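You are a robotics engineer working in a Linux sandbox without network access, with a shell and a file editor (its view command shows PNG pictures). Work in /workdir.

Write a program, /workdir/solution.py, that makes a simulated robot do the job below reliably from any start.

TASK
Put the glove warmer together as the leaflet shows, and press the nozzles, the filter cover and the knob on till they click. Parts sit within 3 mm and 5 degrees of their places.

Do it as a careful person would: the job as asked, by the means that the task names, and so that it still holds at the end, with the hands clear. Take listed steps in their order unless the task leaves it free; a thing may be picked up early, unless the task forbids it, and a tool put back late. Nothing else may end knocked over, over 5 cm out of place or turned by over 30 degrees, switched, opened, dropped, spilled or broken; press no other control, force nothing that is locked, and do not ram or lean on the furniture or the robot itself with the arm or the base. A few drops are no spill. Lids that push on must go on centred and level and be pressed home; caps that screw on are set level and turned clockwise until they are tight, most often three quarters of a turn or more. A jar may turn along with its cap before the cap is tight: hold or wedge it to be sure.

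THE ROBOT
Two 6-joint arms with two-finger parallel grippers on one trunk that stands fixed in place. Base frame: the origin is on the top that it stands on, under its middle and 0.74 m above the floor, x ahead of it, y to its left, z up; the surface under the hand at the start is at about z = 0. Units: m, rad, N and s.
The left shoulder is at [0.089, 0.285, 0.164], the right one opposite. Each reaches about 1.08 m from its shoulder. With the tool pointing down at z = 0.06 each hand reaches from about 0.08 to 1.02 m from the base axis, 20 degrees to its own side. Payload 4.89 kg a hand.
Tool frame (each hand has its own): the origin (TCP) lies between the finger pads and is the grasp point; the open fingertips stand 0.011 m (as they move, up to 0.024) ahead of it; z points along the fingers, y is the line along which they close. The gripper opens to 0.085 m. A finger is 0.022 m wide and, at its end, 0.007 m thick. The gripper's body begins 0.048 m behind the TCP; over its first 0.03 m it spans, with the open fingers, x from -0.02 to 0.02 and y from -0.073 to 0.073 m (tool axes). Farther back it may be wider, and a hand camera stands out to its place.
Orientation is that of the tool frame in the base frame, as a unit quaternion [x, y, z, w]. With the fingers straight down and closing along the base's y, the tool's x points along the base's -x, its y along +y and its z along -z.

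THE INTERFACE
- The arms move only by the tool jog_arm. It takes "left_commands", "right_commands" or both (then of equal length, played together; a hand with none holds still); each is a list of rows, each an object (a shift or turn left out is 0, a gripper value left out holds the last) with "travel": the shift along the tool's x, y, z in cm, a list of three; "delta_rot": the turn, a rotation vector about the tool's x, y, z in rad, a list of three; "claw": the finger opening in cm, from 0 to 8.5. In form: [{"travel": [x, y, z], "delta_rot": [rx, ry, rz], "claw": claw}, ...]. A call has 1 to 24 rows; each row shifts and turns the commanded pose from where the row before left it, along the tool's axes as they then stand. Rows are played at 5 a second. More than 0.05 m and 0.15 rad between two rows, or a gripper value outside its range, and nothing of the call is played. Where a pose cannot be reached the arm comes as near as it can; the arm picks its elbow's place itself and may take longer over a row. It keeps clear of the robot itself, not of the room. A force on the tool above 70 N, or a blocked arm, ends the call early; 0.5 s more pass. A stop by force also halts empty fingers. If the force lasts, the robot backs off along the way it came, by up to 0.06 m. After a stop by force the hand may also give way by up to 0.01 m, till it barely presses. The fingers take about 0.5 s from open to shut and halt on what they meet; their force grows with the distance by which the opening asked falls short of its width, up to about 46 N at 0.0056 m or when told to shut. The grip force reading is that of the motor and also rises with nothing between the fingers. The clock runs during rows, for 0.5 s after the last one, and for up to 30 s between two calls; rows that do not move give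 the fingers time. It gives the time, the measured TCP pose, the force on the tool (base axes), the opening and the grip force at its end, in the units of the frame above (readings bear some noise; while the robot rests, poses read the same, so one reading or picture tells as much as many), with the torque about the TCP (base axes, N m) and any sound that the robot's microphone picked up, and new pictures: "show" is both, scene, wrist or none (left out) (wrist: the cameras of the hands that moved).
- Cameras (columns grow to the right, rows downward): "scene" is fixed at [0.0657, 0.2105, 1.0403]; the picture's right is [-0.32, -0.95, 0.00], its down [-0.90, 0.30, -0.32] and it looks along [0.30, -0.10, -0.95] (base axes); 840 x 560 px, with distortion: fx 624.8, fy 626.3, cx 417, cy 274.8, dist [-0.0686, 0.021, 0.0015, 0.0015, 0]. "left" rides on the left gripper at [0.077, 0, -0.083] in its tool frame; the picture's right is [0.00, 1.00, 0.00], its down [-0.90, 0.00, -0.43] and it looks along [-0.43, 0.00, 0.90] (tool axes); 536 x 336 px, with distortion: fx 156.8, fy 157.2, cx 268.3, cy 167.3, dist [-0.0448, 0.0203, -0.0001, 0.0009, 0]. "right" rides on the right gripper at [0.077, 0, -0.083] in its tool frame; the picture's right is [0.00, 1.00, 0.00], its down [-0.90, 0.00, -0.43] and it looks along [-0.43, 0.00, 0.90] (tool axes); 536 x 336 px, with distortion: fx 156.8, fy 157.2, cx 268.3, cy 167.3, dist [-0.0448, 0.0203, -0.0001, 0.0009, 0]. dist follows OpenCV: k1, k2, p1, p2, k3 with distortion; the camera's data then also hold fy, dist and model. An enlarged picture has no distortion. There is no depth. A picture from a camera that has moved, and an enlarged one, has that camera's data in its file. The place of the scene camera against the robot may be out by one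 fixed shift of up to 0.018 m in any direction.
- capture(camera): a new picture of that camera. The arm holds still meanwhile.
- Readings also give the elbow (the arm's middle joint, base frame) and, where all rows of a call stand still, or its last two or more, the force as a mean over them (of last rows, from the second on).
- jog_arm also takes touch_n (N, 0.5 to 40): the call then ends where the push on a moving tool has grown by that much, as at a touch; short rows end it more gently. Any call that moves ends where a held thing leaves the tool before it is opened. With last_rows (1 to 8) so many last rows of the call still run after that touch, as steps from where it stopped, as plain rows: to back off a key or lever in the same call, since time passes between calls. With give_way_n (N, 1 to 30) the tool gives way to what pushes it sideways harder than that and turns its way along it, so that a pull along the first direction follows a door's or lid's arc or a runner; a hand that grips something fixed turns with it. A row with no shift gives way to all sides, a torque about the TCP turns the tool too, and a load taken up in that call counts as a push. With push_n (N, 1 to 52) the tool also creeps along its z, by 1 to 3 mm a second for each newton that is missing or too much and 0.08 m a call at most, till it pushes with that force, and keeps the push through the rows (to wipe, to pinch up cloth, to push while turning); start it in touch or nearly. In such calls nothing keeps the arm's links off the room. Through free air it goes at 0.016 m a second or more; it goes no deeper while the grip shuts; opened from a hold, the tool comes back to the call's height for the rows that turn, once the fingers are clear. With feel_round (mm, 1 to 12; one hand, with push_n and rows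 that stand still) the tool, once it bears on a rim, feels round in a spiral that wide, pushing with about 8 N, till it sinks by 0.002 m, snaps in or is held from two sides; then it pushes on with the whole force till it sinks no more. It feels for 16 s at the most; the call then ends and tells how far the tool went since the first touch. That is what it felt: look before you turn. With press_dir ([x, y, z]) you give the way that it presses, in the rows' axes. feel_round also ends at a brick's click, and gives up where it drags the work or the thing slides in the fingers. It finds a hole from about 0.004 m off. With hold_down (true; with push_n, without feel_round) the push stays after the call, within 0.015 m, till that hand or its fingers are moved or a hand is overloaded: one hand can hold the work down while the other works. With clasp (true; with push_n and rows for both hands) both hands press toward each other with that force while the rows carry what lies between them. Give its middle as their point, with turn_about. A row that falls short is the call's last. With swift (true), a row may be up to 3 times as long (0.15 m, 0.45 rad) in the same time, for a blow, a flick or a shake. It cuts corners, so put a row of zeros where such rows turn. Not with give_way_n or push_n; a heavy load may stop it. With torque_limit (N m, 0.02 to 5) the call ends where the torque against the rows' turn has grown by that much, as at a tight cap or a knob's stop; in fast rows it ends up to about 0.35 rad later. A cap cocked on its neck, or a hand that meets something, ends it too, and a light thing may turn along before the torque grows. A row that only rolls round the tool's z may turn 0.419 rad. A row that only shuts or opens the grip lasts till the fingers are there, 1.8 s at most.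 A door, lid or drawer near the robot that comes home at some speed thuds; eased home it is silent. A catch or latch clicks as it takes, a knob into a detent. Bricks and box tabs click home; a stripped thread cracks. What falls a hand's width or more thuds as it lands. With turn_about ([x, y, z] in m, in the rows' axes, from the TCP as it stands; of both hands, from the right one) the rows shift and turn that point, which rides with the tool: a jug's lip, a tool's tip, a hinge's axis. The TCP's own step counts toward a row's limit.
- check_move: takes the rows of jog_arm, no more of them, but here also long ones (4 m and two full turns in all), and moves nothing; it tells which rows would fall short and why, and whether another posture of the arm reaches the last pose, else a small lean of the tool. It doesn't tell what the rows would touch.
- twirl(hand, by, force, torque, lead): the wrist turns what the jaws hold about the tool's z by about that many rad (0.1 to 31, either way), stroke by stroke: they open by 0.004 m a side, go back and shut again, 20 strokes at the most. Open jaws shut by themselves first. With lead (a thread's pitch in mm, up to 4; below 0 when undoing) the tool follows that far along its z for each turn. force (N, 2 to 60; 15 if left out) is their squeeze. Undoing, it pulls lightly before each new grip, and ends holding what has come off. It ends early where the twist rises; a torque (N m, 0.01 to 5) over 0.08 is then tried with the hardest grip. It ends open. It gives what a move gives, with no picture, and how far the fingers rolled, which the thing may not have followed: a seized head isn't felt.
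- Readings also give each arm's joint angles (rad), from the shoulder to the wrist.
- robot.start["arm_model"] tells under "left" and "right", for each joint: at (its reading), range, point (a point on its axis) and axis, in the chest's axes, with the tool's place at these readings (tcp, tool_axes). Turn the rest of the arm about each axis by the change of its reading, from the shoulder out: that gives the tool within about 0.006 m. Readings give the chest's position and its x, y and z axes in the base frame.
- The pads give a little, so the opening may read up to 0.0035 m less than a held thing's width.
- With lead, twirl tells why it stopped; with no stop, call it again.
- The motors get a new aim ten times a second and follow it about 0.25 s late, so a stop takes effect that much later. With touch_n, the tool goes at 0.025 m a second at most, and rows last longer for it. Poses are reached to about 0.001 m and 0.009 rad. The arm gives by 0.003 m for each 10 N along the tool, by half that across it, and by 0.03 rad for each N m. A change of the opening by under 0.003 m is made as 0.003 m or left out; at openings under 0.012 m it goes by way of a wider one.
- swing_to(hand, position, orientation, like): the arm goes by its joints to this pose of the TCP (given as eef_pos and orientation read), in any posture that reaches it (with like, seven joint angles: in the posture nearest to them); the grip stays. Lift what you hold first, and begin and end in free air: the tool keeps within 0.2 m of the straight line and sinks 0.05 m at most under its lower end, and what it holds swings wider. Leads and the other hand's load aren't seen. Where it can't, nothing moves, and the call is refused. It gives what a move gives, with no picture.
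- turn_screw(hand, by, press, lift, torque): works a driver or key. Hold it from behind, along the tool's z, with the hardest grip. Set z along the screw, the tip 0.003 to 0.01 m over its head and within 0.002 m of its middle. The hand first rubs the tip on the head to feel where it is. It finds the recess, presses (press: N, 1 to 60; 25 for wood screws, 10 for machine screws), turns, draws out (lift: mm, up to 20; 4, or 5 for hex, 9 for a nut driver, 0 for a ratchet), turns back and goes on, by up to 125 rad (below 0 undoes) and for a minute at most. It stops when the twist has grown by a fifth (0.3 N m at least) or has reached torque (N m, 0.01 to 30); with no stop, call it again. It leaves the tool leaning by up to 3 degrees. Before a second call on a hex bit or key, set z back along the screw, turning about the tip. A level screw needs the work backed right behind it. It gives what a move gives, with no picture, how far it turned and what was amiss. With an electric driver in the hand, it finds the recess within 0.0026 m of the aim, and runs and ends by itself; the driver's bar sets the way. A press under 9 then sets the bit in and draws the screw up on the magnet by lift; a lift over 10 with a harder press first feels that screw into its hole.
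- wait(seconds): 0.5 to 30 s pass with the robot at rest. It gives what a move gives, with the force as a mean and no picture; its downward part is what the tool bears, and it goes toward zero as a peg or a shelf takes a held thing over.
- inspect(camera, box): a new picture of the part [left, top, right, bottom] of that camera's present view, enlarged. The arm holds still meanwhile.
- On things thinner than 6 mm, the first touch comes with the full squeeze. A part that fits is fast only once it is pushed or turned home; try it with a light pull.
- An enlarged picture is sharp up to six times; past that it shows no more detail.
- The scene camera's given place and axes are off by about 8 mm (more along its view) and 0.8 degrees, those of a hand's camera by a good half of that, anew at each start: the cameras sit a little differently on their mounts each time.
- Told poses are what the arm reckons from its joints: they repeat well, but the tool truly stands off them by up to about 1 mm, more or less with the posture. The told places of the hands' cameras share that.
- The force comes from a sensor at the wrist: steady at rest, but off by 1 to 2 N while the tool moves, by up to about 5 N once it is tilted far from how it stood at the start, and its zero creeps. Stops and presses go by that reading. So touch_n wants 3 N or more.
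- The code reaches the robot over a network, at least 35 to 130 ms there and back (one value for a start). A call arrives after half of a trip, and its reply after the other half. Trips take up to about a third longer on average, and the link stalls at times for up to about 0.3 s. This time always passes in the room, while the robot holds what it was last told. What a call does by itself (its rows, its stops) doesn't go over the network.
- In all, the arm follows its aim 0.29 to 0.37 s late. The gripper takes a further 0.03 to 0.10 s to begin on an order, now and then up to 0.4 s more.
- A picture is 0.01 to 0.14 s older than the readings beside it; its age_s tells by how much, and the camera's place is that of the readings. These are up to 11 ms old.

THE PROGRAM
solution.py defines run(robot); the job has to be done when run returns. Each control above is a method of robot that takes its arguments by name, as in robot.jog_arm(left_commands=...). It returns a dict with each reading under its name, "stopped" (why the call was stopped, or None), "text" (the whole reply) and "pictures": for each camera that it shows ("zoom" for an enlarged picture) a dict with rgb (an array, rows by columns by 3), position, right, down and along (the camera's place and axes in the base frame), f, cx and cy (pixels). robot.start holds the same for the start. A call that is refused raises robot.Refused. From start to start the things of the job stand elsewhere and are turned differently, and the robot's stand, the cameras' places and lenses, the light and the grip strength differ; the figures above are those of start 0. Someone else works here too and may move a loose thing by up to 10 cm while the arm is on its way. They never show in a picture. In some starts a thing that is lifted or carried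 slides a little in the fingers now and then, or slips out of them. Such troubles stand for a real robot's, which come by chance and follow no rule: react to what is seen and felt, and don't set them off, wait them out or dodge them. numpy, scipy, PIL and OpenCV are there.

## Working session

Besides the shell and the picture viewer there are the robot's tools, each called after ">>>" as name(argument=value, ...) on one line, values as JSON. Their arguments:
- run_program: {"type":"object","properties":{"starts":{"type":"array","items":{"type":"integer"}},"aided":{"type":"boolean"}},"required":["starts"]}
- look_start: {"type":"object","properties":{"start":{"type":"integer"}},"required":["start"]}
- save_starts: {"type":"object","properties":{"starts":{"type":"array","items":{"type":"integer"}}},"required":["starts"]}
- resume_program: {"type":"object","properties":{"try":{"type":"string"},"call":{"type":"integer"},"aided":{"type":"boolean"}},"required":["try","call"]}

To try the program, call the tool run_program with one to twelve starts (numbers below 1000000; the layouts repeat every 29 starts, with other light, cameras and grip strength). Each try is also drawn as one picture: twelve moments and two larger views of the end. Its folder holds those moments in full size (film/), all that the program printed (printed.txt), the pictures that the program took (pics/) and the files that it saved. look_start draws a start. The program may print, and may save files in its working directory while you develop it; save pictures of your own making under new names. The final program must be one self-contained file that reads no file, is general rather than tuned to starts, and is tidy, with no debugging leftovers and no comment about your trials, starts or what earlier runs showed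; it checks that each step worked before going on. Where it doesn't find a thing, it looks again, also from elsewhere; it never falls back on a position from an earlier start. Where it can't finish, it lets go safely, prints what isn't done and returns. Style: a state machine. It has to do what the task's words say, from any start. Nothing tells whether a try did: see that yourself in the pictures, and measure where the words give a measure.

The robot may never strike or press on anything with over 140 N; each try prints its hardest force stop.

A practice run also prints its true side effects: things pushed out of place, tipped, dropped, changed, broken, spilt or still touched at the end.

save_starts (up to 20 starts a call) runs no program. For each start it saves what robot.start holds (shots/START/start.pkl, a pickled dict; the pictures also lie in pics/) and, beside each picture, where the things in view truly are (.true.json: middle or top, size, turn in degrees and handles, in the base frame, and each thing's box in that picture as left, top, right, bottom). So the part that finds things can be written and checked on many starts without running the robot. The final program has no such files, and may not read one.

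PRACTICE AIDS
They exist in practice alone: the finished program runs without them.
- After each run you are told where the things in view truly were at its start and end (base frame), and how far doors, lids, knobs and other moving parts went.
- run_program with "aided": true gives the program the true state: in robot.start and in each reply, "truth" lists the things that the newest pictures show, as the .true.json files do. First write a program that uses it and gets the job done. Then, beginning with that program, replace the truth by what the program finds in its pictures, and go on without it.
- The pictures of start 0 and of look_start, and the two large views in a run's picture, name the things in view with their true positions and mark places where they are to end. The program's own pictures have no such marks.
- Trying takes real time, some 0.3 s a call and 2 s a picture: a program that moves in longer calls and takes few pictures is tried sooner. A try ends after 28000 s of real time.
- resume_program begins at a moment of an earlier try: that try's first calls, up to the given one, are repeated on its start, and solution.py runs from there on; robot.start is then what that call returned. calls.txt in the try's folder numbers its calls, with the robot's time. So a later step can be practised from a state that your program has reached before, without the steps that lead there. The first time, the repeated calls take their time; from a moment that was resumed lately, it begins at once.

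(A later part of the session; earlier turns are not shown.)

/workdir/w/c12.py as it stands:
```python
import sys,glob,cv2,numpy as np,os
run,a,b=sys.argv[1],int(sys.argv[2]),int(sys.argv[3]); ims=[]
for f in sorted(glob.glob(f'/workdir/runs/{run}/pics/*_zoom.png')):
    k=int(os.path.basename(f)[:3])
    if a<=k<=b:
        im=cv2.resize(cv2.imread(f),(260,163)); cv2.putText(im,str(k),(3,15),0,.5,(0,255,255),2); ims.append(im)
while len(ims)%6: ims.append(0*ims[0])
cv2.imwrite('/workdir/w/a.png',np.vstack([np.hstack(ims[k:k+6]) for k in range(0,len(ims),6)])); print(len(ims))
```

View /workdir/w/a.png

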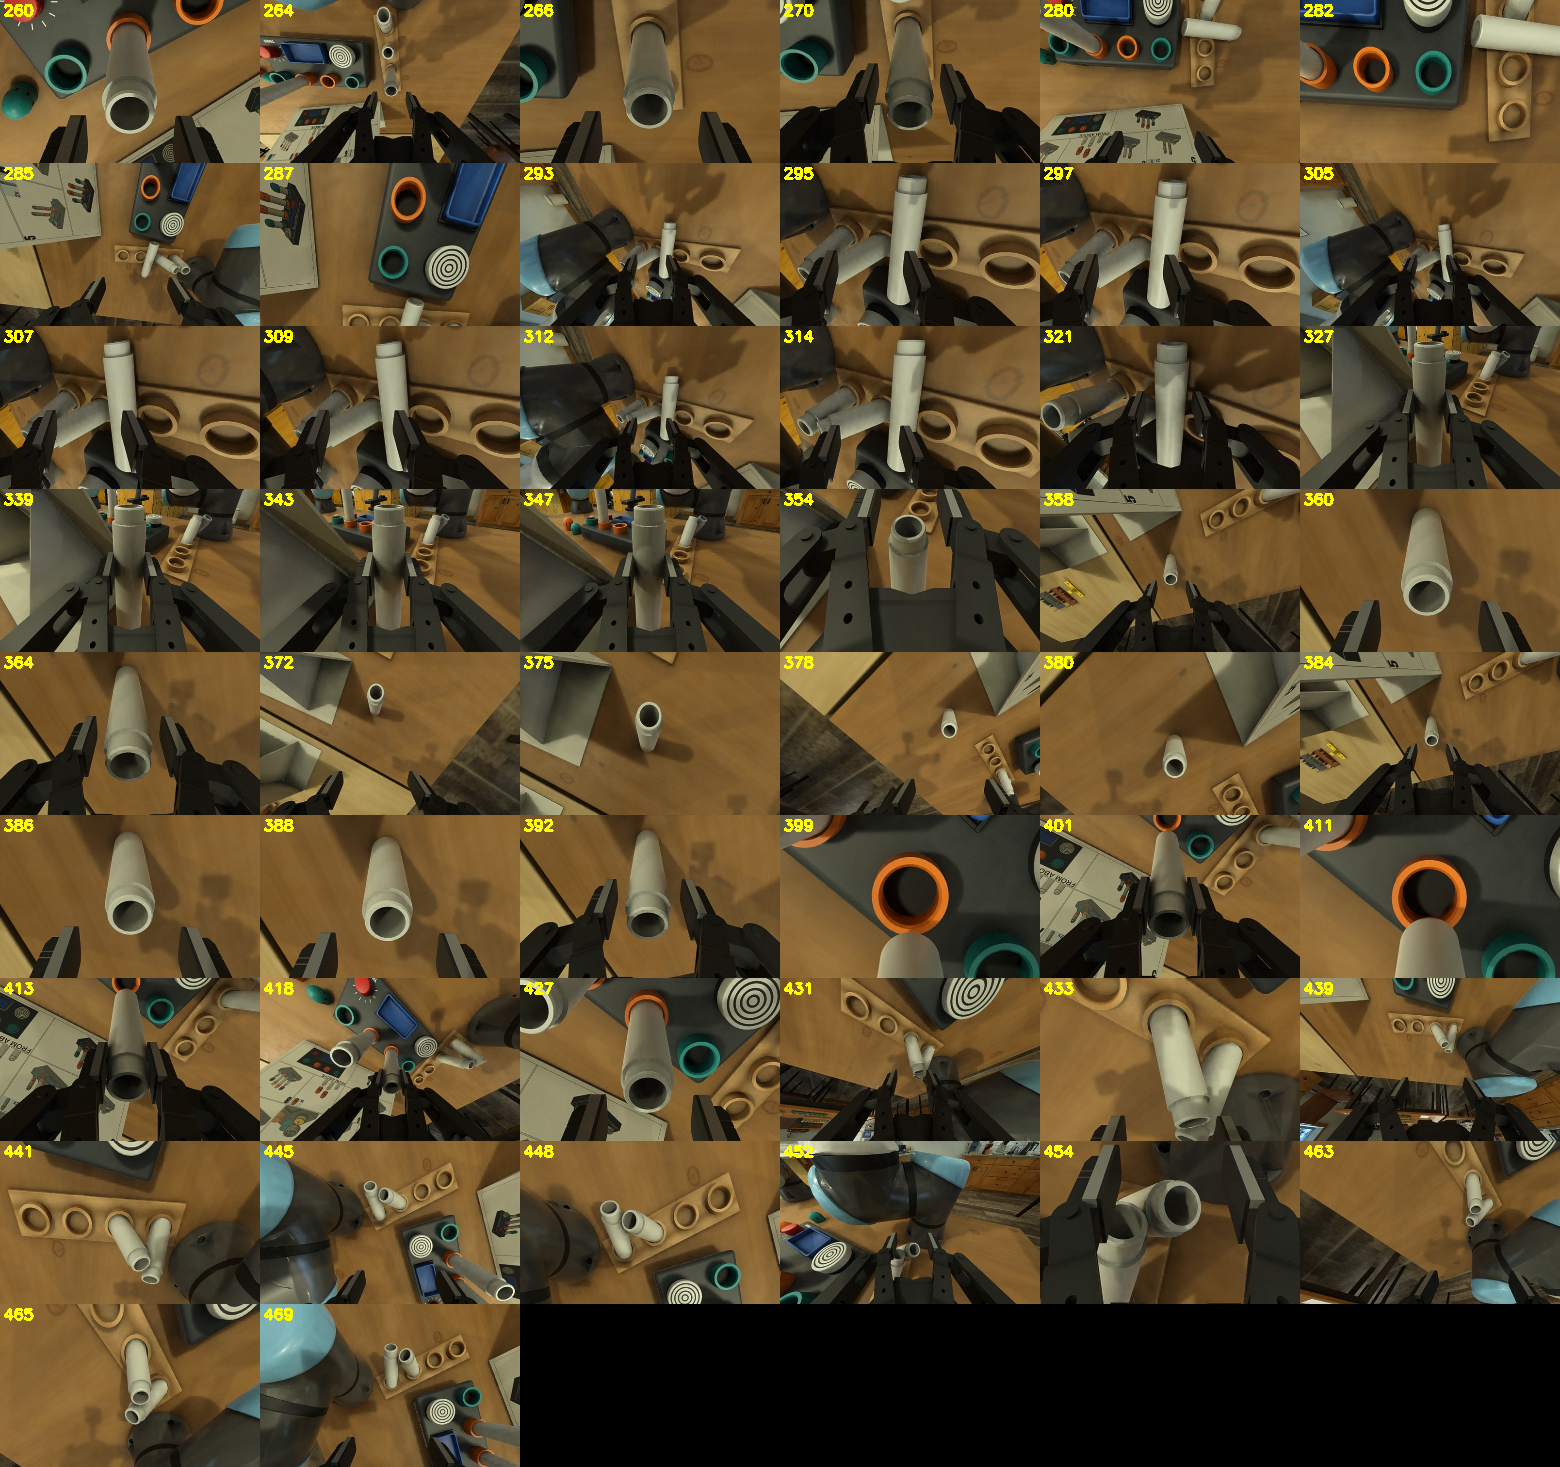

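```bash
cd /workdir && python3 w/c12.py 034_start115 470 835
```

```text
72
```

View /workdir/w/a.png

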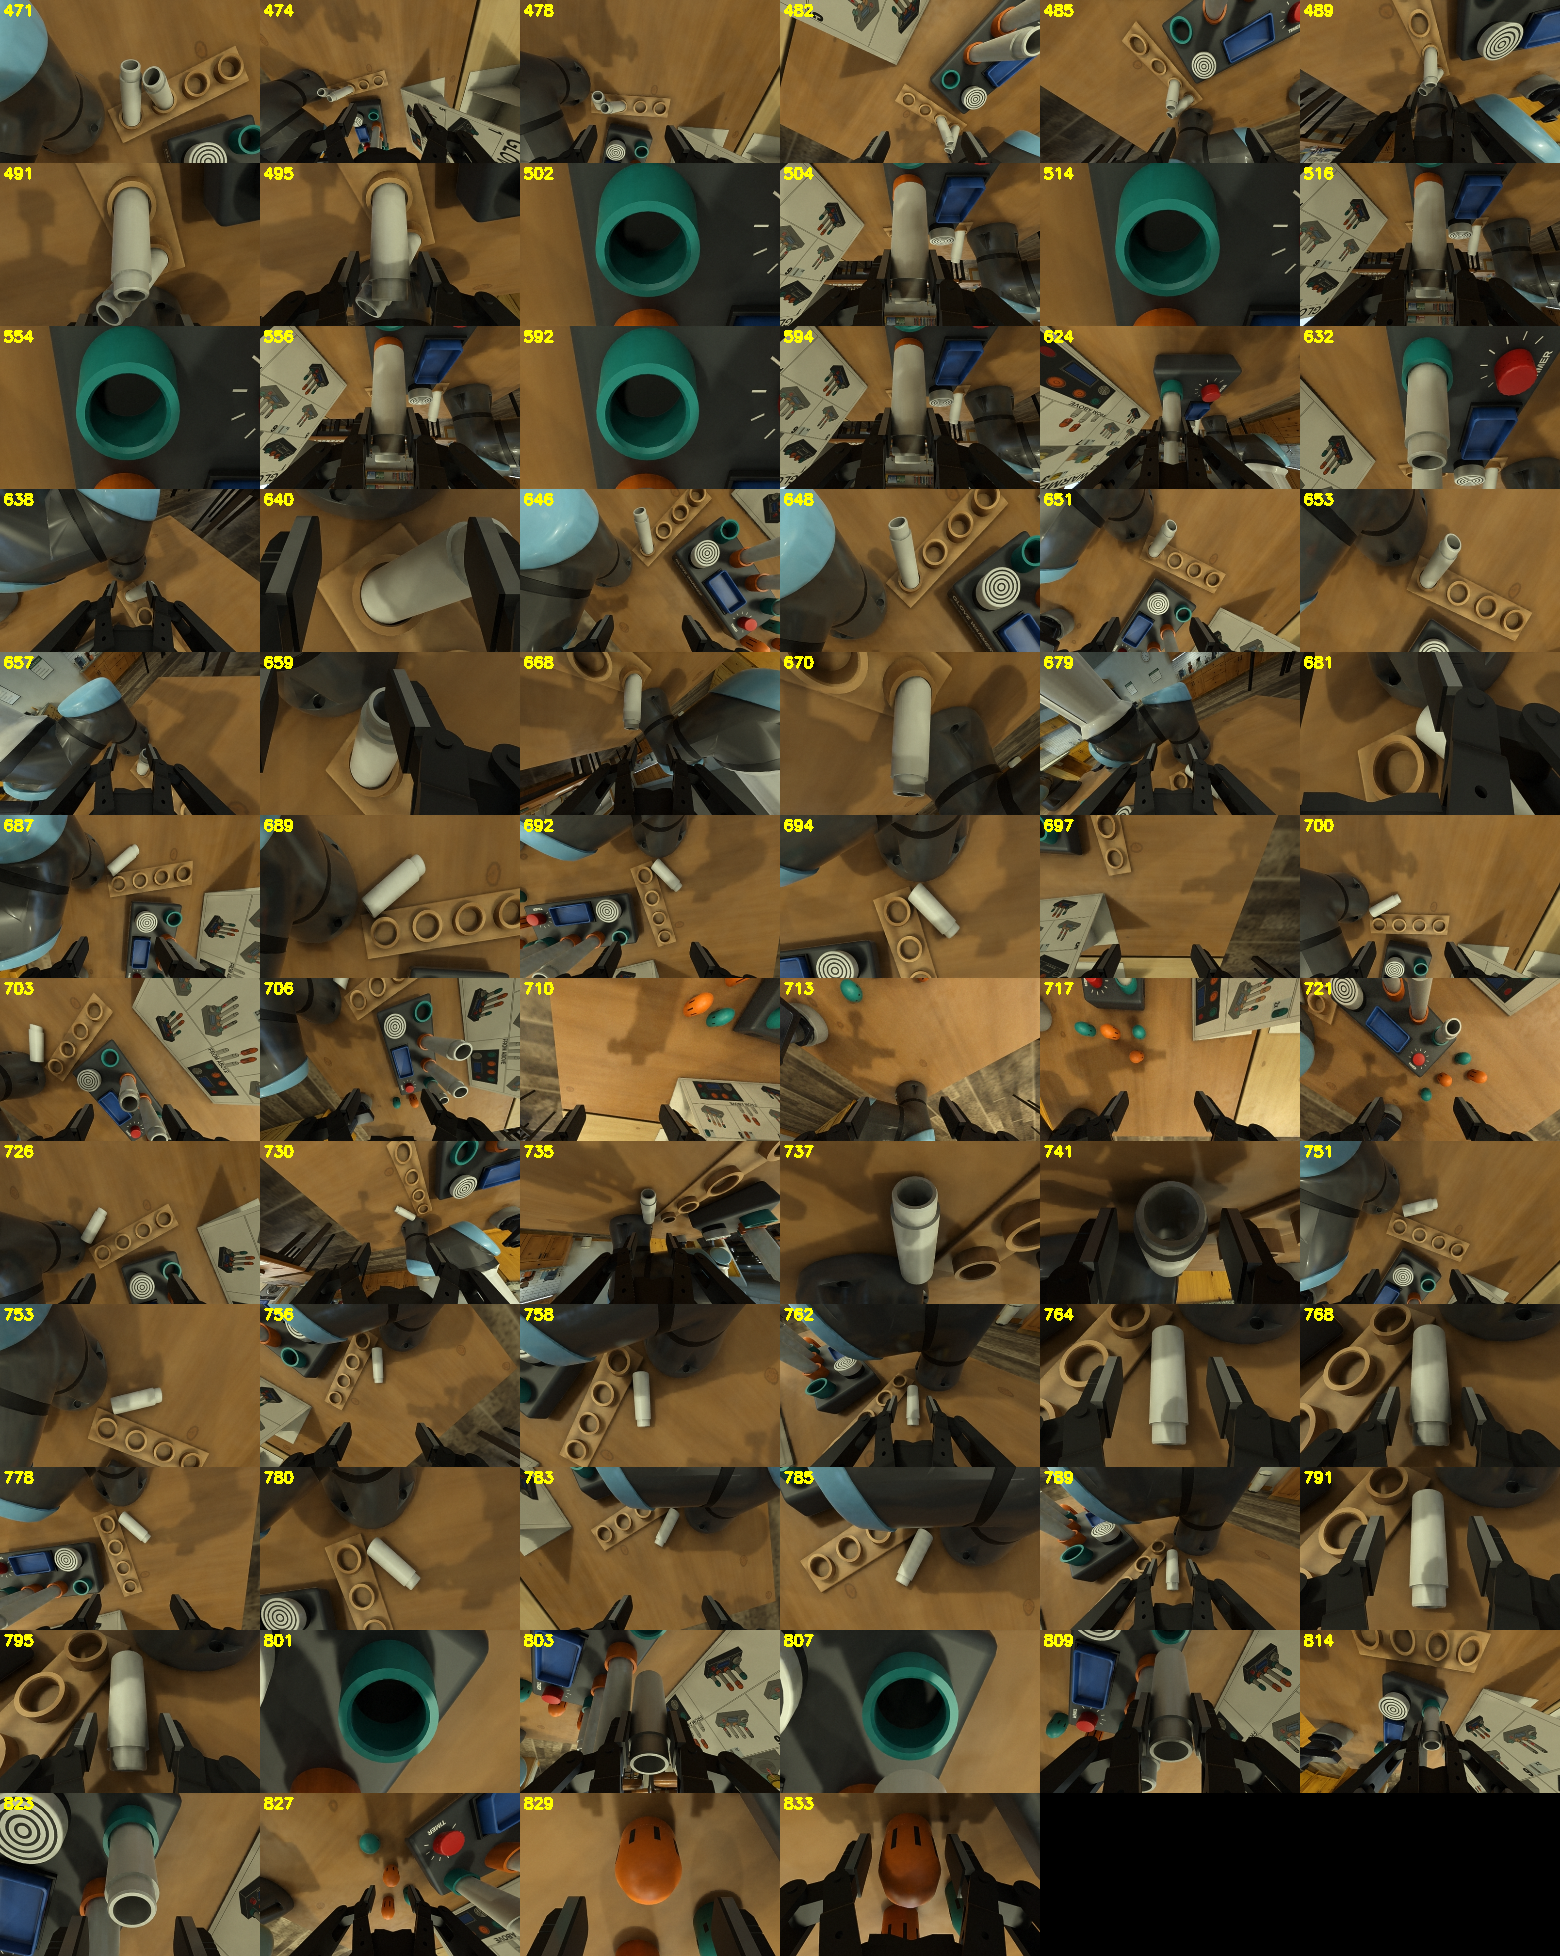

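```bash
cd /workdir && python3 w/c12.py 034_start123 215 360; wc -l runs/034_start123/calls.txt
```

```text
36
507 runs/034_start123/calls.txt
```

View /workdir/w/a.png

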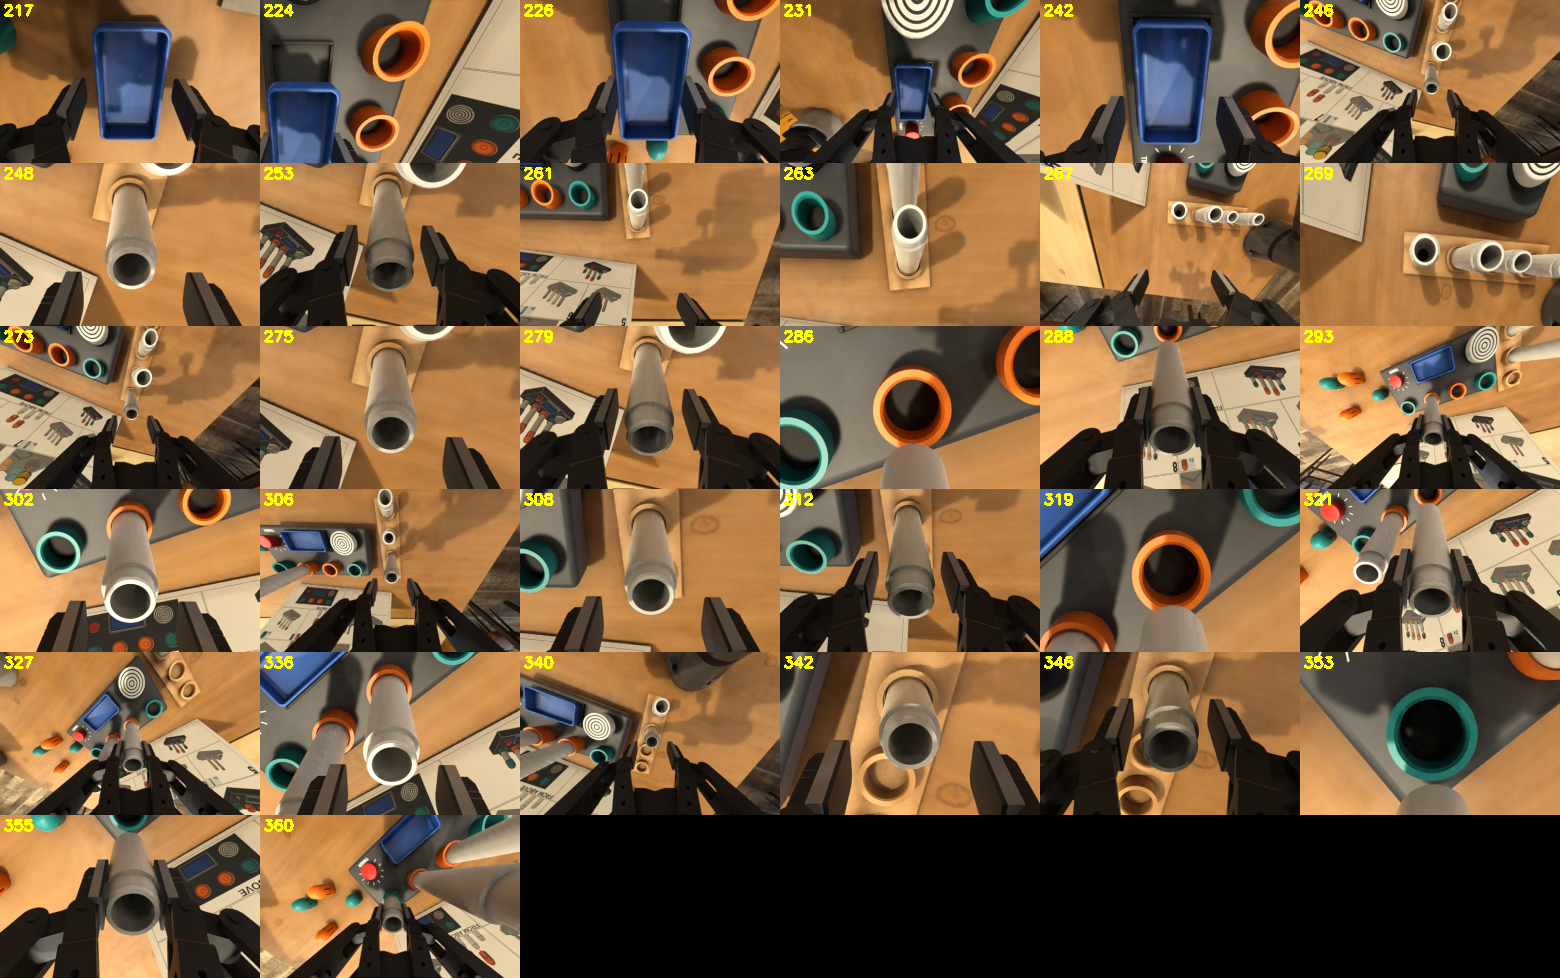

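View /workdir/runs/034_start123/film.png

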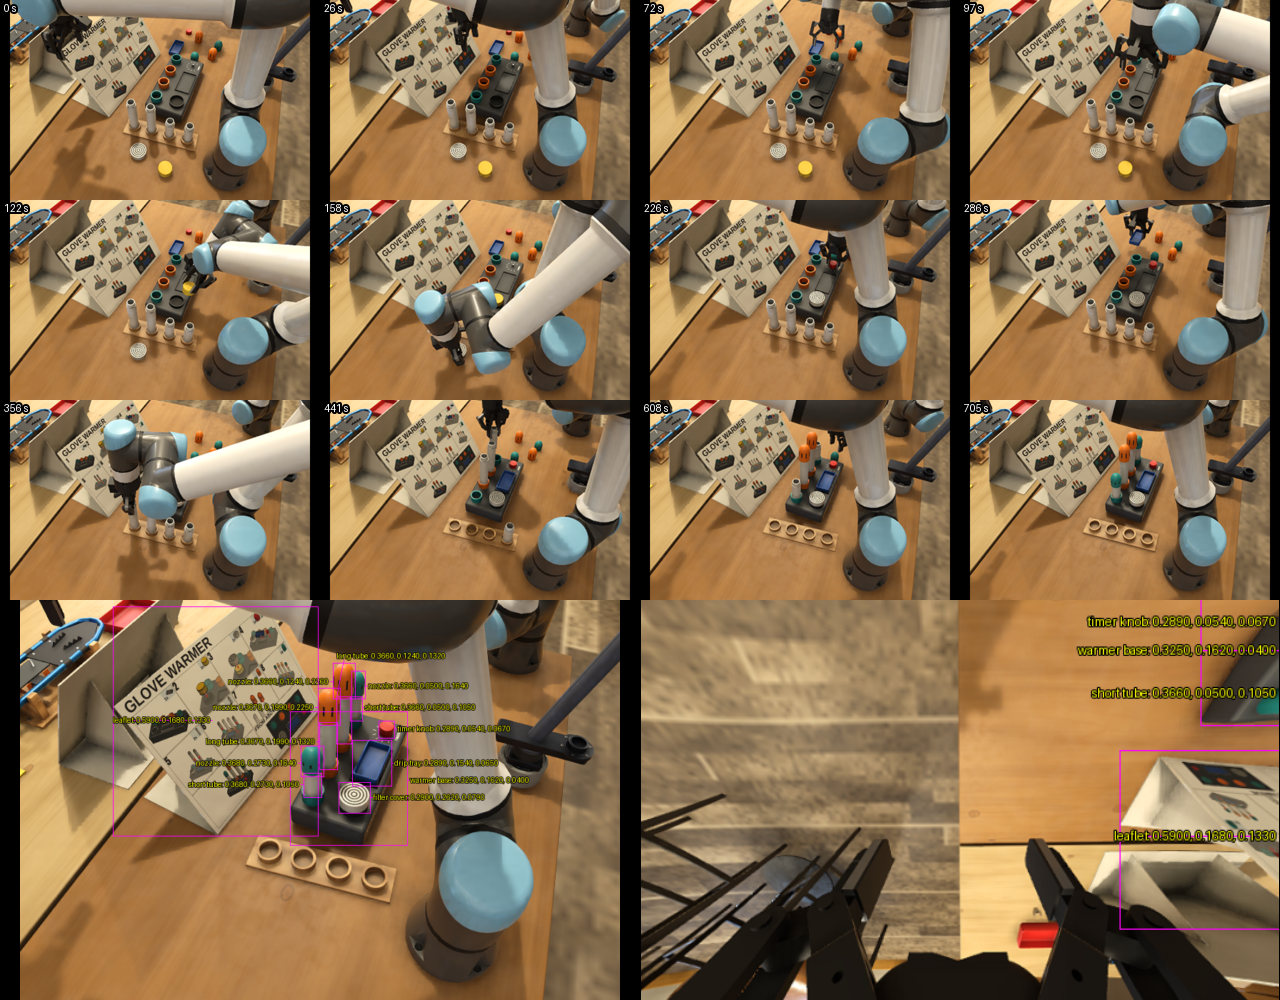

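>>> run_program(starts=[124,125,126,127,128,129,130,131,132,133,134,135])

```text
start 124: the program ran to its end; ended at 718 s after 503 calls; force stops 0; side effects: none; picture: runs/035_start124/film.png
truly, at the start (base frame, m): warmer base middle [0.245, 0.153, 0.04], turned -79.0 degrees; short tube middle [0.239, 0.374, 0.056], turned -85.0 degrees; long tube middle [0.437, 0.391, 0.083], turned -85.0 degrees; long tube middle [0.371, 0.386, 0.083], turned -85.0 degrees; short tube middle [0.305, 0.38, 0.056], turned -85.0 degrees; drip tray middle [0.43, -0.075, 0.01], turned -88.0 degrees; nozzle middle [0.146, -0.169, 0.024], turned -97.0 degrees; nozzle middle [0.157, -0.055, 0.03], turned -61.0 degrees; nozzle middle [0.322, -0.162, 0.03], turned -114.0 degrees; nozzle middle [0.306, -0.089, 0.024], turned -55.0 degrees; filter cover middle [0.426, 0.496, 0.01], turned -77.0 degrees; timer knob middle [0.53, -0.15, 0.01], turned -100.0 degrees; leaflet middle [0.613, 0.122, 0.133], turned -93.0 degrees; leaflet middle [0.851, 0.15, 0.133], turned 90.0 degrees; tube holder middle [0.338, 0.383, 0.011], turned -85.0 degrees
truly, at the end (base frame, m): warmer base middle [0.32, 0.162, 0.04], turned -73.0 degrees; short tube middle [0.327, 0.281, 0.105], turned -47.0 degrees; long tube middle [0.371, 0.14, 0.132], turned -130.0 degrees; long tube middle [0.348, 0.21, 0.132], turned -122.0 degrees; short tube middle [0.393, 0.069, 0.105], turned -138.0 degrees; drip tray middle [0.287, 0.144, 0.065], turned -73.0 degrees; nozzle middle [0.393, 0.069, 0.164], turned -119.0 degrees; nozzle middle [0.348, 0.21, 0.225], turned -13.0 degrees; nozzle middle [0.371, 0.14, 0.226], turned -89.0 degrees; nozzle middle [0.327, 0.281, 0.164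], turned 12.0 degrees; filter cover middle [0.256, 0.247, 0.079], turned -120.0 degrees; timer knob middle [0.318, 0.049, 0.067], turned -59.0 degrees
calibrate: the views of the base don't agree
insert: the drip tray doesn't go in
The glove warmer is put together.

start 125: the program ran to its end; ended at 678 s after 466 calls; force stops 0; side effects: none; picture: runs/035_start125/film.png
truly, at the start (base frame, m): warmer base middle [0.322, 0.155, 0.04], turned -95.0 degrees; short tube middle [0.206, 0.378, 0.056], turned -88.0 degrees; long tube middle [0.404, 0.386, 0.083], turned -88.0 degrees; long tube middle [0.338, 0.383, 0.083], turned -88.0 degrees; short tube middle [0.272, 0.381, 0.056], turned -88.0 degrees; drip tray middle [0.416, -0.096, 0.01], turned -80.0 degrees; nozzle middle [0.273, -0.202, 0.024], turned -58.0 degrees; nozzle middle [0.166, -0.068, 0.03], turned -72.0 degrees; nozzle middle [0.248, -0.085, 0.03], turned -97.0 degrees; nozzle middle [0.345, -0.048, 0.024], turned -85.0 degrees; filter cover middle [0.434, 0.483, 0.01], turned -106.0 degrees; timer knob middle [0.363, -0.228, 0.01], turned -64.0 degrees; leaflet middle [0.576, 0.054, 0.133], turned -93.0 degrees; tube holder middle [0.305, 0.382, 0.011], turned -88.0 degrees; leaflet middle [0.851, 0.15, 0.133], turned 90.0 degrees
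truly, at the end (base frame, m): warmer base middle [0.322, 0.155, 0.04], turned -95.0 degrees; short tube middle [0.373, 0.262, 0.105], turned -62.0 degrees; long tube middle [0.36, 0.114, 0.132], turned -133.0 degrees; long tube middle [0.367, 0.188, 0.132], turned -133.0 degrees; short tube middle [0.354, 0.04, 0.105], turned -143.0 degrees; drip tray middle [0.286, 0.15, 0.065], turned -95.0 degrees; nozzle middle [0.354, 0.04, 0.164], turned -33.0 degrees; nozzle middle [0.367, 0.188, 0.225], turned -27.0 degrees; nozzle middle [0.36, 0.114, 0.225], turned -72.0 degrees; nozzle middle [0.373, 0.262, 0.164], turned -100.0 degrees; filter cover middle [0.295, 0.257, 0.079], turned -141.0 degrees; timer knob middle [0.277, 0.05, 0.067], turned -18.0 degrees
The glove warmer is put together.

start 126: the program ran to its end; ended at 676 s after 479 calls; force stops 0; side effects: none; picture: runs/035_start126/film.png
truly, at the start (base frame, m): warmer base middle [0.283, 0.126, 0.04], turned -90.0 degrees; short tube middle [0.204, 0.335, 0.056], turned -81.0 degrees; long tube middle [0.399, 0.367, 0.083], turned -81.0 degrees; long tube middle [0.334, 0.356, 0.083], turned -81.0 degrees; short tube middle [0.269, 0.346, 0.056], turned -81.0 degrees; air filter middle [0.226, 0.469, 0.014], turned -75.0 degrees; drip tray middle [0.412, -0.07, 0.01], turned -79.0 degrees; nozzle middle [0.107, 0.006, 0.03], turned -74.0 degrees; nozzle middle [0.315, -0.193, 0.03], turned -91.0 degrees; nozzle middle [0.332, -0.086, 0.024], turned -110.0 degrees; filter cover middle [0.458, 0.494, 0.01], turned -65.0 degrees; timer knob middle [0.416, -0.174, 0.01], turned -113.0 degrees; leaflet middle [0.578, 0.212, 0.133], turned -95.0 degrees; leaflet middle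 [0.851, 0.15, 0.133], turned 90.0 degrees
truly, at the end (base frame, m): warmer base middle [0.283, 0.126, 0.04], turned -90.0 degrees; short tube middle [0.326, 0.236, 0.105], turned -20.0 degrees; long tube middle [0.324, 0.089, 0.132], turned -131.0 degrees; long tube middle [0.325, 0.163, 0.132], turned -116.0 degrees; short tube middle [0.324, 0.015, 0.105], turned -131.0 degrees; drip tray middle [0.247, 0.117, 0.065], turned -90.0 degrees; nozzle middle [0.326, 0.236, 0.164], turned -53.0 degrees; nozzle middle [0.324, 0.09, 0.226], turned -93.0 degrees; nozzle middle [0.325, 0.163, 0.225], turned -62.0 degrees; nozzle middle [0.324, 0.015, 0.165], turned -101.0 degrees; filter cover middle [0.248, 0.226, 0.079], turned -115.0 degrees; timer knob middle [0.247, 0.018, 0.067], turned -73.0 degrees; leaflet middle [0.578, 0.212, 0.133], turned -95.0 degrees
The glove warmer is put together.

start 127: the program ran to its end; ended at 691 s after 471 calls; force stops 0; side effects: none; picture: runs/035_start127/film.png
truly, at the start (base frame, m): warmer base middle [0.276, 0.123, 0.04], turned -88.0 degrees; short tube middle [0.259, 0.359, 0.056], turned -83.0 degrees; long tube middle [0.455, 0.384, 0.083], turned -83.0 degrees; long tube middle [0.39, 0.376, 0.083], turned -83.0 degrees; short tube middle [0.325, 0.367, 0.056], turned -83.0 degrees; air filter middle [0.298, 0.483, 0.014], turned -58.0 degrees; drip tray middle [0.43, -0.075, 0.01], turned -95.0 degrees; nozzle middle [0.234, -0.161, 0.024], turned -85.0 degrees; nozzle middle [0.153, 0.04, 0.03], turned -95.0 degrees; nozzle middle [0.238, -0.073, 0.03], turned -102.0 degrees; nozzle middle [0.41, 0.064, 0.024], turned -70.0 degrees; filter cover middle [0.423, 0.498, 0.01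], turned -122.0 degrees; timer knob middle [0.41, -0.197, 0.01], turned -93.0 degrees; leaflet middle [0.599, 0.046, 0.133], turned -96.0 degrees; tube holder middle [0.357, 0.372, 0.011], turned -83.0 degrees; leaflet middle [0.851, 0.15, 0.133], turned 90.0 degrees
truly, at the end (base frame, m): warmer base middle [0.276, 0.123, 0.04], turned -88.0 degrees; short tube middle [0.313, 0.235, 0.105], turned -40.0 degrees; long tube middle [0.318, 0.087, 0.132], turned -130.0 degrees; long tube middle [0.316, 0.161, 0.132], turned -130.0 degrees; short tube middle [0.321, 0.014, 0.105], turned -140.0 degrees; air filter middle [0.237, 0.221, 0.069], turned 173.0 degrees; drip tray middle [0.239, 0.114, 0.065], turned -88.0 degrees; nozzle middle [0.321, 0.013, 0.164], turned -76.0 degrees; nozzle middle [0.318, 0.087, 0.225], turned -111.0 degrees; nozzle middle [0.315, 0.161, 0.225], turned -69.0 degrees; nozzle middle [0.313, 0.235, 0.164], turned -66.0 degrees; filter cover middle [0.236, 0.221, 0.079], turned -179.0 degrees; timer knob middle [0.244, 0.013, 0.067], turned -56.0 degrees
approach: the timer knob has been moved
The glove warmer is put together.

start 128: the program ran to its end; ended at 682 s after 465 calls; force stops 0; side effects: none; picture: runs/035_start128/film.png
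truly, at the start (base frame, m): warmer base middle [0.269, 0.145, 0.04], turned -88.0 degrees; short tube middle [0.21, 0.36, 0.056], turned -90.0 degrees; long tube middle [0.408, 0.359, 0.083], turned -90.0 degrees; long tube middle [0.342, 0.359, 0.083], turned -90.0 degrees; short tube middle [0.276, 0.36, 0.056], turned -90.0 degrees; air filter middle [0.33, 0.49, 0.014], turned -92.0 degrees; drip tray middle [0.432, -0.012, 0.01], turned -78.0 degrees; nozzle middle [0.22, -0.149, 0.024], turned -105.0 degrees; nozzle middle [0.198, -0.061, 0.03], turned -78.0 degrees; nozzle middle [0.406, -0.12, 0.03], turned -77.0 degrees; nozzle middle [0.339, -0.096, 0.024], turned -71.0 degrees; filter cover middle [0.406, 0.503, 0.01], turned -104.0 degrees; timer knob middle [0.392, -0.225, 0.01], turned -80.0 degrees; leaflet middle [0.595, 0.224, 0.133], turned -89.0 degrees; leaflet middle [0.851, 0.15, 0.133], turned 90.0 degrees; tube holder middle [0.309, 0.359, 0.011], turned -90.0 degrees
truly, at the end (base frame, m): warmer base middle [0.269, 0.145, 0.04], turned -88.0 degrees; short tube middle [0.307, 0.258, 0.105], turned -14.0 degrees; long tube middle [0.312, 0.11, 0.132], turned -133.0 degrees; long tube middle [0.31, 0.183, 0.132], turned -128.0 degrees; short tube middle [0.314, 0.036, 0.105], turned -147.0 degrees; air filter middle [0.231, 0.243, 0.069], turned -180.0 degrees; drip tray middle [0.233, 0.136, 0.065], turned -89.0 degrees; nozzle middle [0.314, 0.035, 0.164], turned -102.0 degrees; nozzle middle [0.31, 0.183, 0.226], turned -36.0 degrees; nozzle middle [0.312, 0.11, 0.225], turned -46.0 degrees; nozzle middle [0.307, 0.258, 0.164], turned -18.0 degrees; filter cover middle [0.23, 0.244, 0.079], turned -152.0 degrees; timer knob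 middle [0.237, 0.036, 0.067], turned -38.0 degrees; leaflet middle [0.595, 0.224, 0.133], turned -89.0 degrees
The glove warmer is put together.

start 129: the program ran to its end; ended at 688 s after 475 calls; force stops 0; side effects: none; picture: runs/035_start129/film.png
truly, at the start (base frame, m): warmer base middle [0.273, 0.105, 0.04], turned -93.0 degrees; short tube middle [0.197, 0.344, 0.056], turned -97.0 degrees; long tube middle [0.393, 0.319, 0.083], turned -97.0 degrees; long tube middle [0.328, 0.327, 0.083], turned -99.0 degrees; short tube middle [0.262, 0.335, 0.056], turned -97.0 degrees; drip tray middle [0.353, -0.153, 0.01], turned -100.0 degrees; nozzle middle [0.155, -0.091, 0.03], turned -70.0 degrees; nozzle middle [0.258, -0.204, 0.03], turned -94.0 degrees; nozzle middle [0.243, -0.135, 0.024], turned -66.0 degrees; filter cover middle [0.355, 0.452, 0.01], turned -56.0 degrees; timer knob middle [0.441, -0.236, 0.01], turned -87.0 degrees; leaflet middle [0.532, 0.039, 0.133], turned -98.0 degrees; leaflet middle [0.801, 0.1, 0.133], turned 90.0 degrees; wing nut middle [0.97, -0.275, 0.013], turned 90.0 degrees; tube holder middle [0.295, 0.331, 0.011], turned -97.0 degrees; wing nut middle [0.97, -0.205, 0.013], turned 90.0 degrees
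truly, at the end (base frame, m): warmer base middle [0.273, 0.105, 0.04], turned -93.0 degrees; short tube middle [0.32, 0.214, 0.105], turned 120.0 degrees; long tube middle [0.313, 0.065, 0.132], turned -140.0 degrees; long tube middle [0.316, 0.139, 0.132], turned -142.0 degrees; short tube middle [0.309, -0.009, 0.105], turned -150.0 degrees; drip tray middle [0.237, 0.098, 0.065], turned -93.0 degrees; nozzle middle [0.309, -0.009, 0.164], turned -156.0 degrees; nozzle middle [0.316, 0.139, 0.226], turned -33.0 degrees; nozzle middle [0.313, 0.065, 0.225], turned 24.0 degrees; nozzle middle [0.32, 0.213, 0.164], turned -49.0 degrees; filter cover middle [0.242, 0.206, 0.079], turned -119.0 degrees; timer knob middle [0.233, -0.002, 0.067], turned -39.0 degrees
The glove warmer is put together.

start 130: the program ran to its end; ended at 680 s after 487 calls; force stops 0; side effects: none; picture: runs/035_start130/film.png
truly, at the start (base frame, m): warmer base middle [0.334, 0.149, 0.04], turned -88.0 degrees; short tube middle [0.211, 0.373, 0.056], turned -86.0 degrees; long tube middle [0.408, 0.386, 0.083], turned -86.0 degrees; long tube middle [0.342, 0.382, 0.083], turned -86.0 degrees; short tube middle [0.277, 0.378, 0.056], turned -86.0 degrees; air filter middle [0.354, 0.502, 0.014], turned -114.0 degrees; drip tray middle [0.42, -0.079, 0.01], turned -112.0 degrees; nozzle middle [0.131, -0.084, 0.024], turned -62.0 degrees; nozzle middle [0.203, -0.078, 0.03], turned -68.0 degrees; nozzle middle [0.313, -0.196, 0.03], turned -102.0 degrees; nozzle middle [0.198, 0.016, 0.024], turned -76.0 degrees; filter cover middle [0.477, 0.476, 0.01], turned -118.0 degrees; timer knob middle [0.306, -0.077, 0.01], turned -92.0 degrees; leaflet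 middle [0.611, 0.169, 0.133], turned -87.0 degrees; leaflet middle [0.851, 0.15, 0.133], turned 90.0 degrees; tube holder middle [0.309, 0.38, 0.011], turned -86.0 degrees
truly, at the end (base frame, m): warmer base middle [0.334, 0.149, 0.04], turned -88.0 degrees; short tube middle [0.371, 0.261, 0.105], turned 107.0 degrees; long tube middle [0.376, 0.114, 0.132], turned -124.0 degrees; long tube middle [0.374, 0.187, 0.132], turned -124.0 degrees; short tube middle [0.379, 0.039, 0.105], turned -146.0 degrees; air filter middle [0.295, 0.247, 0.069], turned -172.0 degrees; drip tray middle [0.298, 0.14, 0.065], turned -88.0 degrees; nozzle middle [0.379, 0.039, 0.164], turned -30.0 degrees; nozzle middle [0.374, 0.187, 0.225], turned -26.0 degrees; nozzle middle [0.376, 0.114, 0.225], turned -80.0 degrees; nozzle middle [0.371, 0.261, 0.164], turned -74.0 degrees; filter cover middle [0.295, 0.247, 0.079], turned -146.0 degrees; timer knob middle [0.302, 0.039, 0.067], turned -73.0 degrees; leaflet middle [0.611, 0.169, 0.133], turned -87.0 degrees
The glove warmer is put together.

start 131: the program ran to its end; ended at 2964 s after 1662 calls; force stops 0; side effects: none; picture: runs/035_start131/film.png
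truly, at the start (base frame, m): warmer base middle [0.251, 0.139, 0.04], turned -97.0 degrees; long tube middle [0.385, 0.389, 0.083], turned -86.0 degrees; long tube middle [0.319, 0.384, 0.083], turned -86.0 degrees; short tube middle [0.253, 0.379, 0.056], turned -86.0 degrees; drip tray middle [0.411, -0.043, 0.01], turned -93.0 degrees; nozzle middle [0.143, -0.062, 0.024], turned -82.0 degrees; nozzle middle [0.218, -0.087, 0.03], turned -83.0 degrees; nozzle middle [0.307, -0.151, 0.03], turned -55.0 degrees; nozzle middle [0.291, -0.06, 0.024], turned -97.0 degrees; filter cover middle [0.355, 0.5, 0.01], turned -97.0 degrees; timer knob middle [0.285, -0.255, 0.01], turned -56.0 degrees; leaflet middle [0.578, 0.04, 0.133], turned -92.0 degrees; tube holder middle [0.286, 0.381, 0.011], turned -86.0 degrees; leaflet middle [0.851, 0.15, 0.133], turned 90.0 degrees
truly, at the end (base frame, m): warmer base middle [0.25, 0.139, 0.04], turned -96.0 degrees; short tube middle [0.303, 0.245, 0.105], turned -80.0 degrees; long tube middle [0.286, 0.098, 0.132], turned -134.0 degrees; long tube middle [0.295, 0.171, 0.132], turned -132.0 degrees; short tube middle [0.278, 0.024, 0.105], turned -122.0 degrees; drip tray middle [0.212, 0.135, 0.065], turned -96.0 degrees; nozzle middle [0.295, 0.171, 0.225], turned -49.0 degrees; nozzle middle [0.286, 0.098, 0.225], turned -41.0 degrees; nozzle middle [0.303, 0.245, 0.164], turned 7.0 degrees; filter cover middle [0.225, 0.242, 0.079], turned -153.0 degrees; timer knob middle [0.202, 0.036, 0.067], turned -2.0 degrees
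carry: stopped in row 5 (left hand): the held thing left the tool; the commanded pose is now the measured one
insert: the short tube doesn't go in
approach: the orange nozzle has been moved
grasp: the teal nozzle didn't come along
approach: the teal nozzle isn't where it was
search: the teal nozzle isn't in sight
make_room: there is no room over the teal nozzle
search: the teal nozzle isn't in sight
search: the teal nozzle isn't in sight
approach: the teal nozzle isn't where it was
search: the teal nozzle isn't in sight
search: the teal nozzle isn't in sight
search: the teal nozzle isn't in sight
search: the teal nozzle isn't in sight
approach: the teal nozzle isn't where it was
make_room: there is no room over the teal nozzle
search: the teal nozzle isn't in sight
search: the teal nozzle isn't in sight
search: the teal nozzle isn't in sight
make_room: there is no room over the teal nozzle
make_room: there is no room over the teal nozzle
make_room: there is no room over the teal nozzle
search: the teal nozzle isn't in sight
search: the teal nozzle isn't in sight
Not done: teal nozzle.

start 132: the program ran to its end; ended at 671 s after 467 calls; force stops 0; side effects: none; picture: runs/035_start132/film.png
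truly, at the start (base frame, m): warmer base middle [0.256, 0.147, 0.04], turned -80.0 degrees; short tube middle [0.192, 0.37, 0.056], turned -84.0 degrees; long tube middle [0.389, 0.391, 0.083], turned -84.0 degrees; long tube middle [0.323, 0.384, 0.083], turned -84.0 degrees; short tube middle [0.257, 0.377, 0.056], turned -84.0 degrees; air filter middle [0.27, 0.487, 0.014], turned -111.0 degrees; drip tray middle [0.413, -0.012, 0.01], turned -79.0 degrees; nozzle middle [0.296, -0.197, 0.024], turned -105.0 degrees; nozzle middle [0.252, -0.081, 0.03], turned -67.0 degrees; nozzle middle [0.368, -0.129, 0.03], turned -79.0 degrees; nozzle middle [0.322, -0.061, 0.024], turned -91.0 degrees; filter cover middle [0.365, 0.509, 0.01], turned -83.0 degrees; timer knob middle [0.45, -0.197, 0.01], turned -124.0 degrees; leaflet middle [0.572, 0.256, 0.133], turned -87.0 degrees; leaflet middle [0.851, 0.15, 0.133], turned 90.0 degrees; tube holder middle [0.29, 0.38, 0.011], turned -84.0 degrees
truly, at the end (base frame, m): warmer base middle [0.256, 0.147, 0.04], turned -80.0 degrees; short tube middle [0.278, 0.264, 0.105], turned -5.0 degrees; long tube middle [0.304, 0.118, 0.132], turned -135.0 degrees; long tube middle [0.29, 0.19, 0.132], turned -135.0 degrees; short tube middle [0.316, 0.045, 0.105], turned -106.0 degrees; drip tray middle [0.221, 0.133, 0.065], turned -80.0 degrees; nozzle middle [0.277, 0.264, 0.164], turned -34.0 degrees; nozzle middle [0.304, 0.118, 0.225], turned -56.0 degrees; nozzle middle [0.29, 0.19, 0.225], turned -49.0 degrees; nozzle middle [0.316, 0.045, 0.165], turned -80.0 degrees; filter cover middle [0.204, 0.239, 0.079], turned -152.0 degrees; timer knob middle [0.24, 0.035, 0.067], turned -85.0 degrees; leaflet middle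 [0.572, 0.256, 0.133], turned -87.0 degrees
The glove warmer is put together.

start 133: the program ran to its end; ended at 676 s after 482 calls; force stops 0; side effects: none; picture: runs/035_start133/film.png
truly, at the start (base frame, m): warmer base middle [0.323, 0.159, 0.04], turned -97.0 degrees; short tube middle [0.23, 0.392, 0.056], turned -89.0 degrees; long tube middle [0.428, 0.396, 0.083], turned -89.0 degrees; long tube middle [0.362, 0.395, 0.083], turned -89.0 degrees; short tube middle [0.296, 0.393, 0.056], turned -89.0 degrees; air filter middle [0.264, 0.518, 0.014], turned -58.0 degrees; drip tray middle [0.472, -0.076, 0.01], turned -61.0 degrees; nozzle middle [0.138, -0.134, 0.024], turned -65.0 degrees; nozzle middle [0.319, -0.131, 0.03], turned -64.0 degrees; nozzle middle [0.343, -0.061, 0.024], turned -97.0 degrees; filter cover middle [0.383, 0.519, 0.01], turned -83.0 degrees; timer knob middle [0.408, -0.184, 0.01], turned -74.0 degrees; leaflet middle [0.604, 0.249, 0.133], turned -96.0 degrees; leaflet middle [0.851, 0.15, 0.133], turned 90.0 degrees; tube holder middle [0.329, 0.394, 0.011], turned -89.0 degrees
truly, at the end (base frame, m): warmer base middle [0.323, 0.159, 0.04], turned -97.0 degrees; short tube middle [0.377, 0.265, 0.105], turned -64.0 degrees; long tube middle [0.36, 0.118, 0.132], turned -136.0 degrees; long tube middle [0.369, 0.192, 0.132], turned -125.0 degrees; short tube middle [0.351, 0.045, 0.105], turned -155.0 degrees; drip tray middle [0.286, 0.156, 0.065], turned -96.0 degrees; nozzle middle [0.351, 0.045, 0.164], turned -81.0 degrees; nozzle middle [0.36, 0.117, 0.225], turned -119.0 degrees; nozzle middle [0.368, 0.192, 0.225], turned -21.0 degrees; nozzle middle [0.377, 0.265,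 0.164], turned -14.0 degrees; filter cover middle [0.299, 0.263, 0.079], turned -130.0 degrees; timer knob middle [0.275, 0.056, 0.067], turned -154.0 degrees; leaflet middle [0.604, 0.249, 0.133], turned -96.0 degrees
grasp: the timer knob isn't between the open fingers
approach: the timer knob has been moved
The glove warmer is put together.

start 134: the program ran to its end; ended at 686 s after 461 calls; force stops 0; side effects: none; picture: runs/035_start134/film.png
truly, at the start (base frame, m): warmer base middle [0.24, 0.148, 0.04], turned -90.0 degrees; short tube middle [0.251, 0.366, 0.056], turned -91.0 degrees; long tube middle [0.449, 0.363, 0.083], turned -91.0 degrees; long tube middle [0.383, 0.364, 0.083], turned -91.0 degrees; short tube middle [0.317, 0.365, 0.056], turned -91.0 degrees; drip tray middle [0.4, -0.022, 0.01], turned -78.0 degrees; nozzle middle [0.246, -0.185, 0.024], turned -112.0 degrees; nozzle middle [0.257, -0.086, 0.03], turned -123.0 degrees; nozzle middle [0.42, -0.128, 0.03], turned -63.0 degrees; nozzle middle [0.325, -0.057, 0.024], turned -96.0 degrees; filter cover middle [0.34, 0.517, 0.01], turned -98.0 degrees; timer knob middle [0.418, -0.205, 0.01], turned -63.0 degrees; leaflet middle [0.586, 0.053, 0.133], turned -84.0 degrees; tube holder middle [0.35, 0.364, 0.011], turned -91.0 degrees; leaflet middle [0.851, 0.15, 0.133], turned 90.0 degrees
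truly, at the end (base frame, m): warmer base middle [0.24, 0.148, 0.04], turned -90.0 degrees; short tube middle [0.281, 0.259, 0.105], turned -31.0 degrees; long tube middle [0.281, 0.112, 0.132], turned -141.0 degrees; long tube middle [0.281, 0.185, 0.132], turned -131.0 degrees; short tube middle [0.282, 0.038, 0.105], turned -151.0 degrees; drip tray middle [0.203, 0.141, 0.065], turned -90.0 degrees; nozzle middle [0.282, 0.038, 0.164], turned -92.0 degrees; nozzle middle [0.281, 0.112, 0.225], turned -113.0 degrees; nozzle middle [0.28, 0.185, 0.225], turned -43.0 degrees; nozzle middle [0.281, 0.259, 0.164], turned -46.0 degrees; filter cover middle [0.204, 0.248, 0.079], turned -157.0 degrees; timer knob middle [0.205, 0.04, 0.067], turned -12.0 degrees
The glove warmer is put together.

start 135: the program ran to its end; ended at 779 s after 526 calls; force stops 0; side effects: none; picture: runs/035_start135/film.png
truly, at the start (base frame, m): warmer base middle [0.285, 0.141, 0.04], turned -89.0 degrees; short tube middle [0.174, 0.386, 0.056], turned -96.0 degrees; long tube middle [0.371, 0.366, 0.083], turned -96.0 degrees; long tube middle [0.306, 0.372, 0.083], turned -96.0 degrees; short tube middle [0.24, 0.379, 0.056], turned -96.0 degrees; air filter middle [0.235, 0.494, 0.014], turned -122.0 degrees; drip tray middle [0.399, -0.084, 0.01], turned -89.0 degrees; nozzle middle [0.112, -0.096, 0.024], turned -77.0 degrees; nozzle middle [0.255, -0.09, 0.03], turned -75.0 degrees; nozzle middle [0.32, -0.122, 0.03], turned -94.0 degrees; nozzle middle [0.323, -0.061, 0.024], turned -94.0 degrees; filter cover middle [0.395, 0.495, 0.01], turned -103.0 degrees; timer knob middle [0.278, -0.206, 0.01], turned -72.0 degrees; leaflet middle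 [0.595, 0.073, 0.133], turned -93.0 degrees; leaflet middle [0.851, 0.15, 0.133], turned 90.0 degrees
truly, at the end (base frame, m): warmer base middle [0.285, 0.141, 0.04], turned -89.0 degrees; short tube middle [0.325, 0.253, 0.105], turned 15.0 degrees; long tube middle [0.327, 0.105, 0.132], turned -144.0 degrees; long tube middle [0.327, 0.179, 0.132], turned -145.0 degrees; short tube middle [0.329, 0.03, 0.105], turned -154.0 degrees; drip tray middle [0.249, 0.132, 0.065], turned -89.0 degrees; nozzle middle [0.325, 0.253, 0.164], turned -75.0 degrees; nozzle middle [0.327, 0.105, 0.225], turned -64.0 degrees; nozzle middle [0.326, 0.179, 0.225], turned -63.0 degrees; nozzle middle [0.329, 0.03, 0.165], turned -93.0 degrees; filter cover middle [0.248, 0.24, 0.079], turned -161.0 degrees; timer knob middle [0.252, 0.032, 0.067], turned -41.0 degrees
align: the place of the short tube can't be made out
align: the place of the short tube can't be made out
align: the place of the short tube can't be made out
align: the place of the short tube can't be made out
The glove warmer is put together.
```

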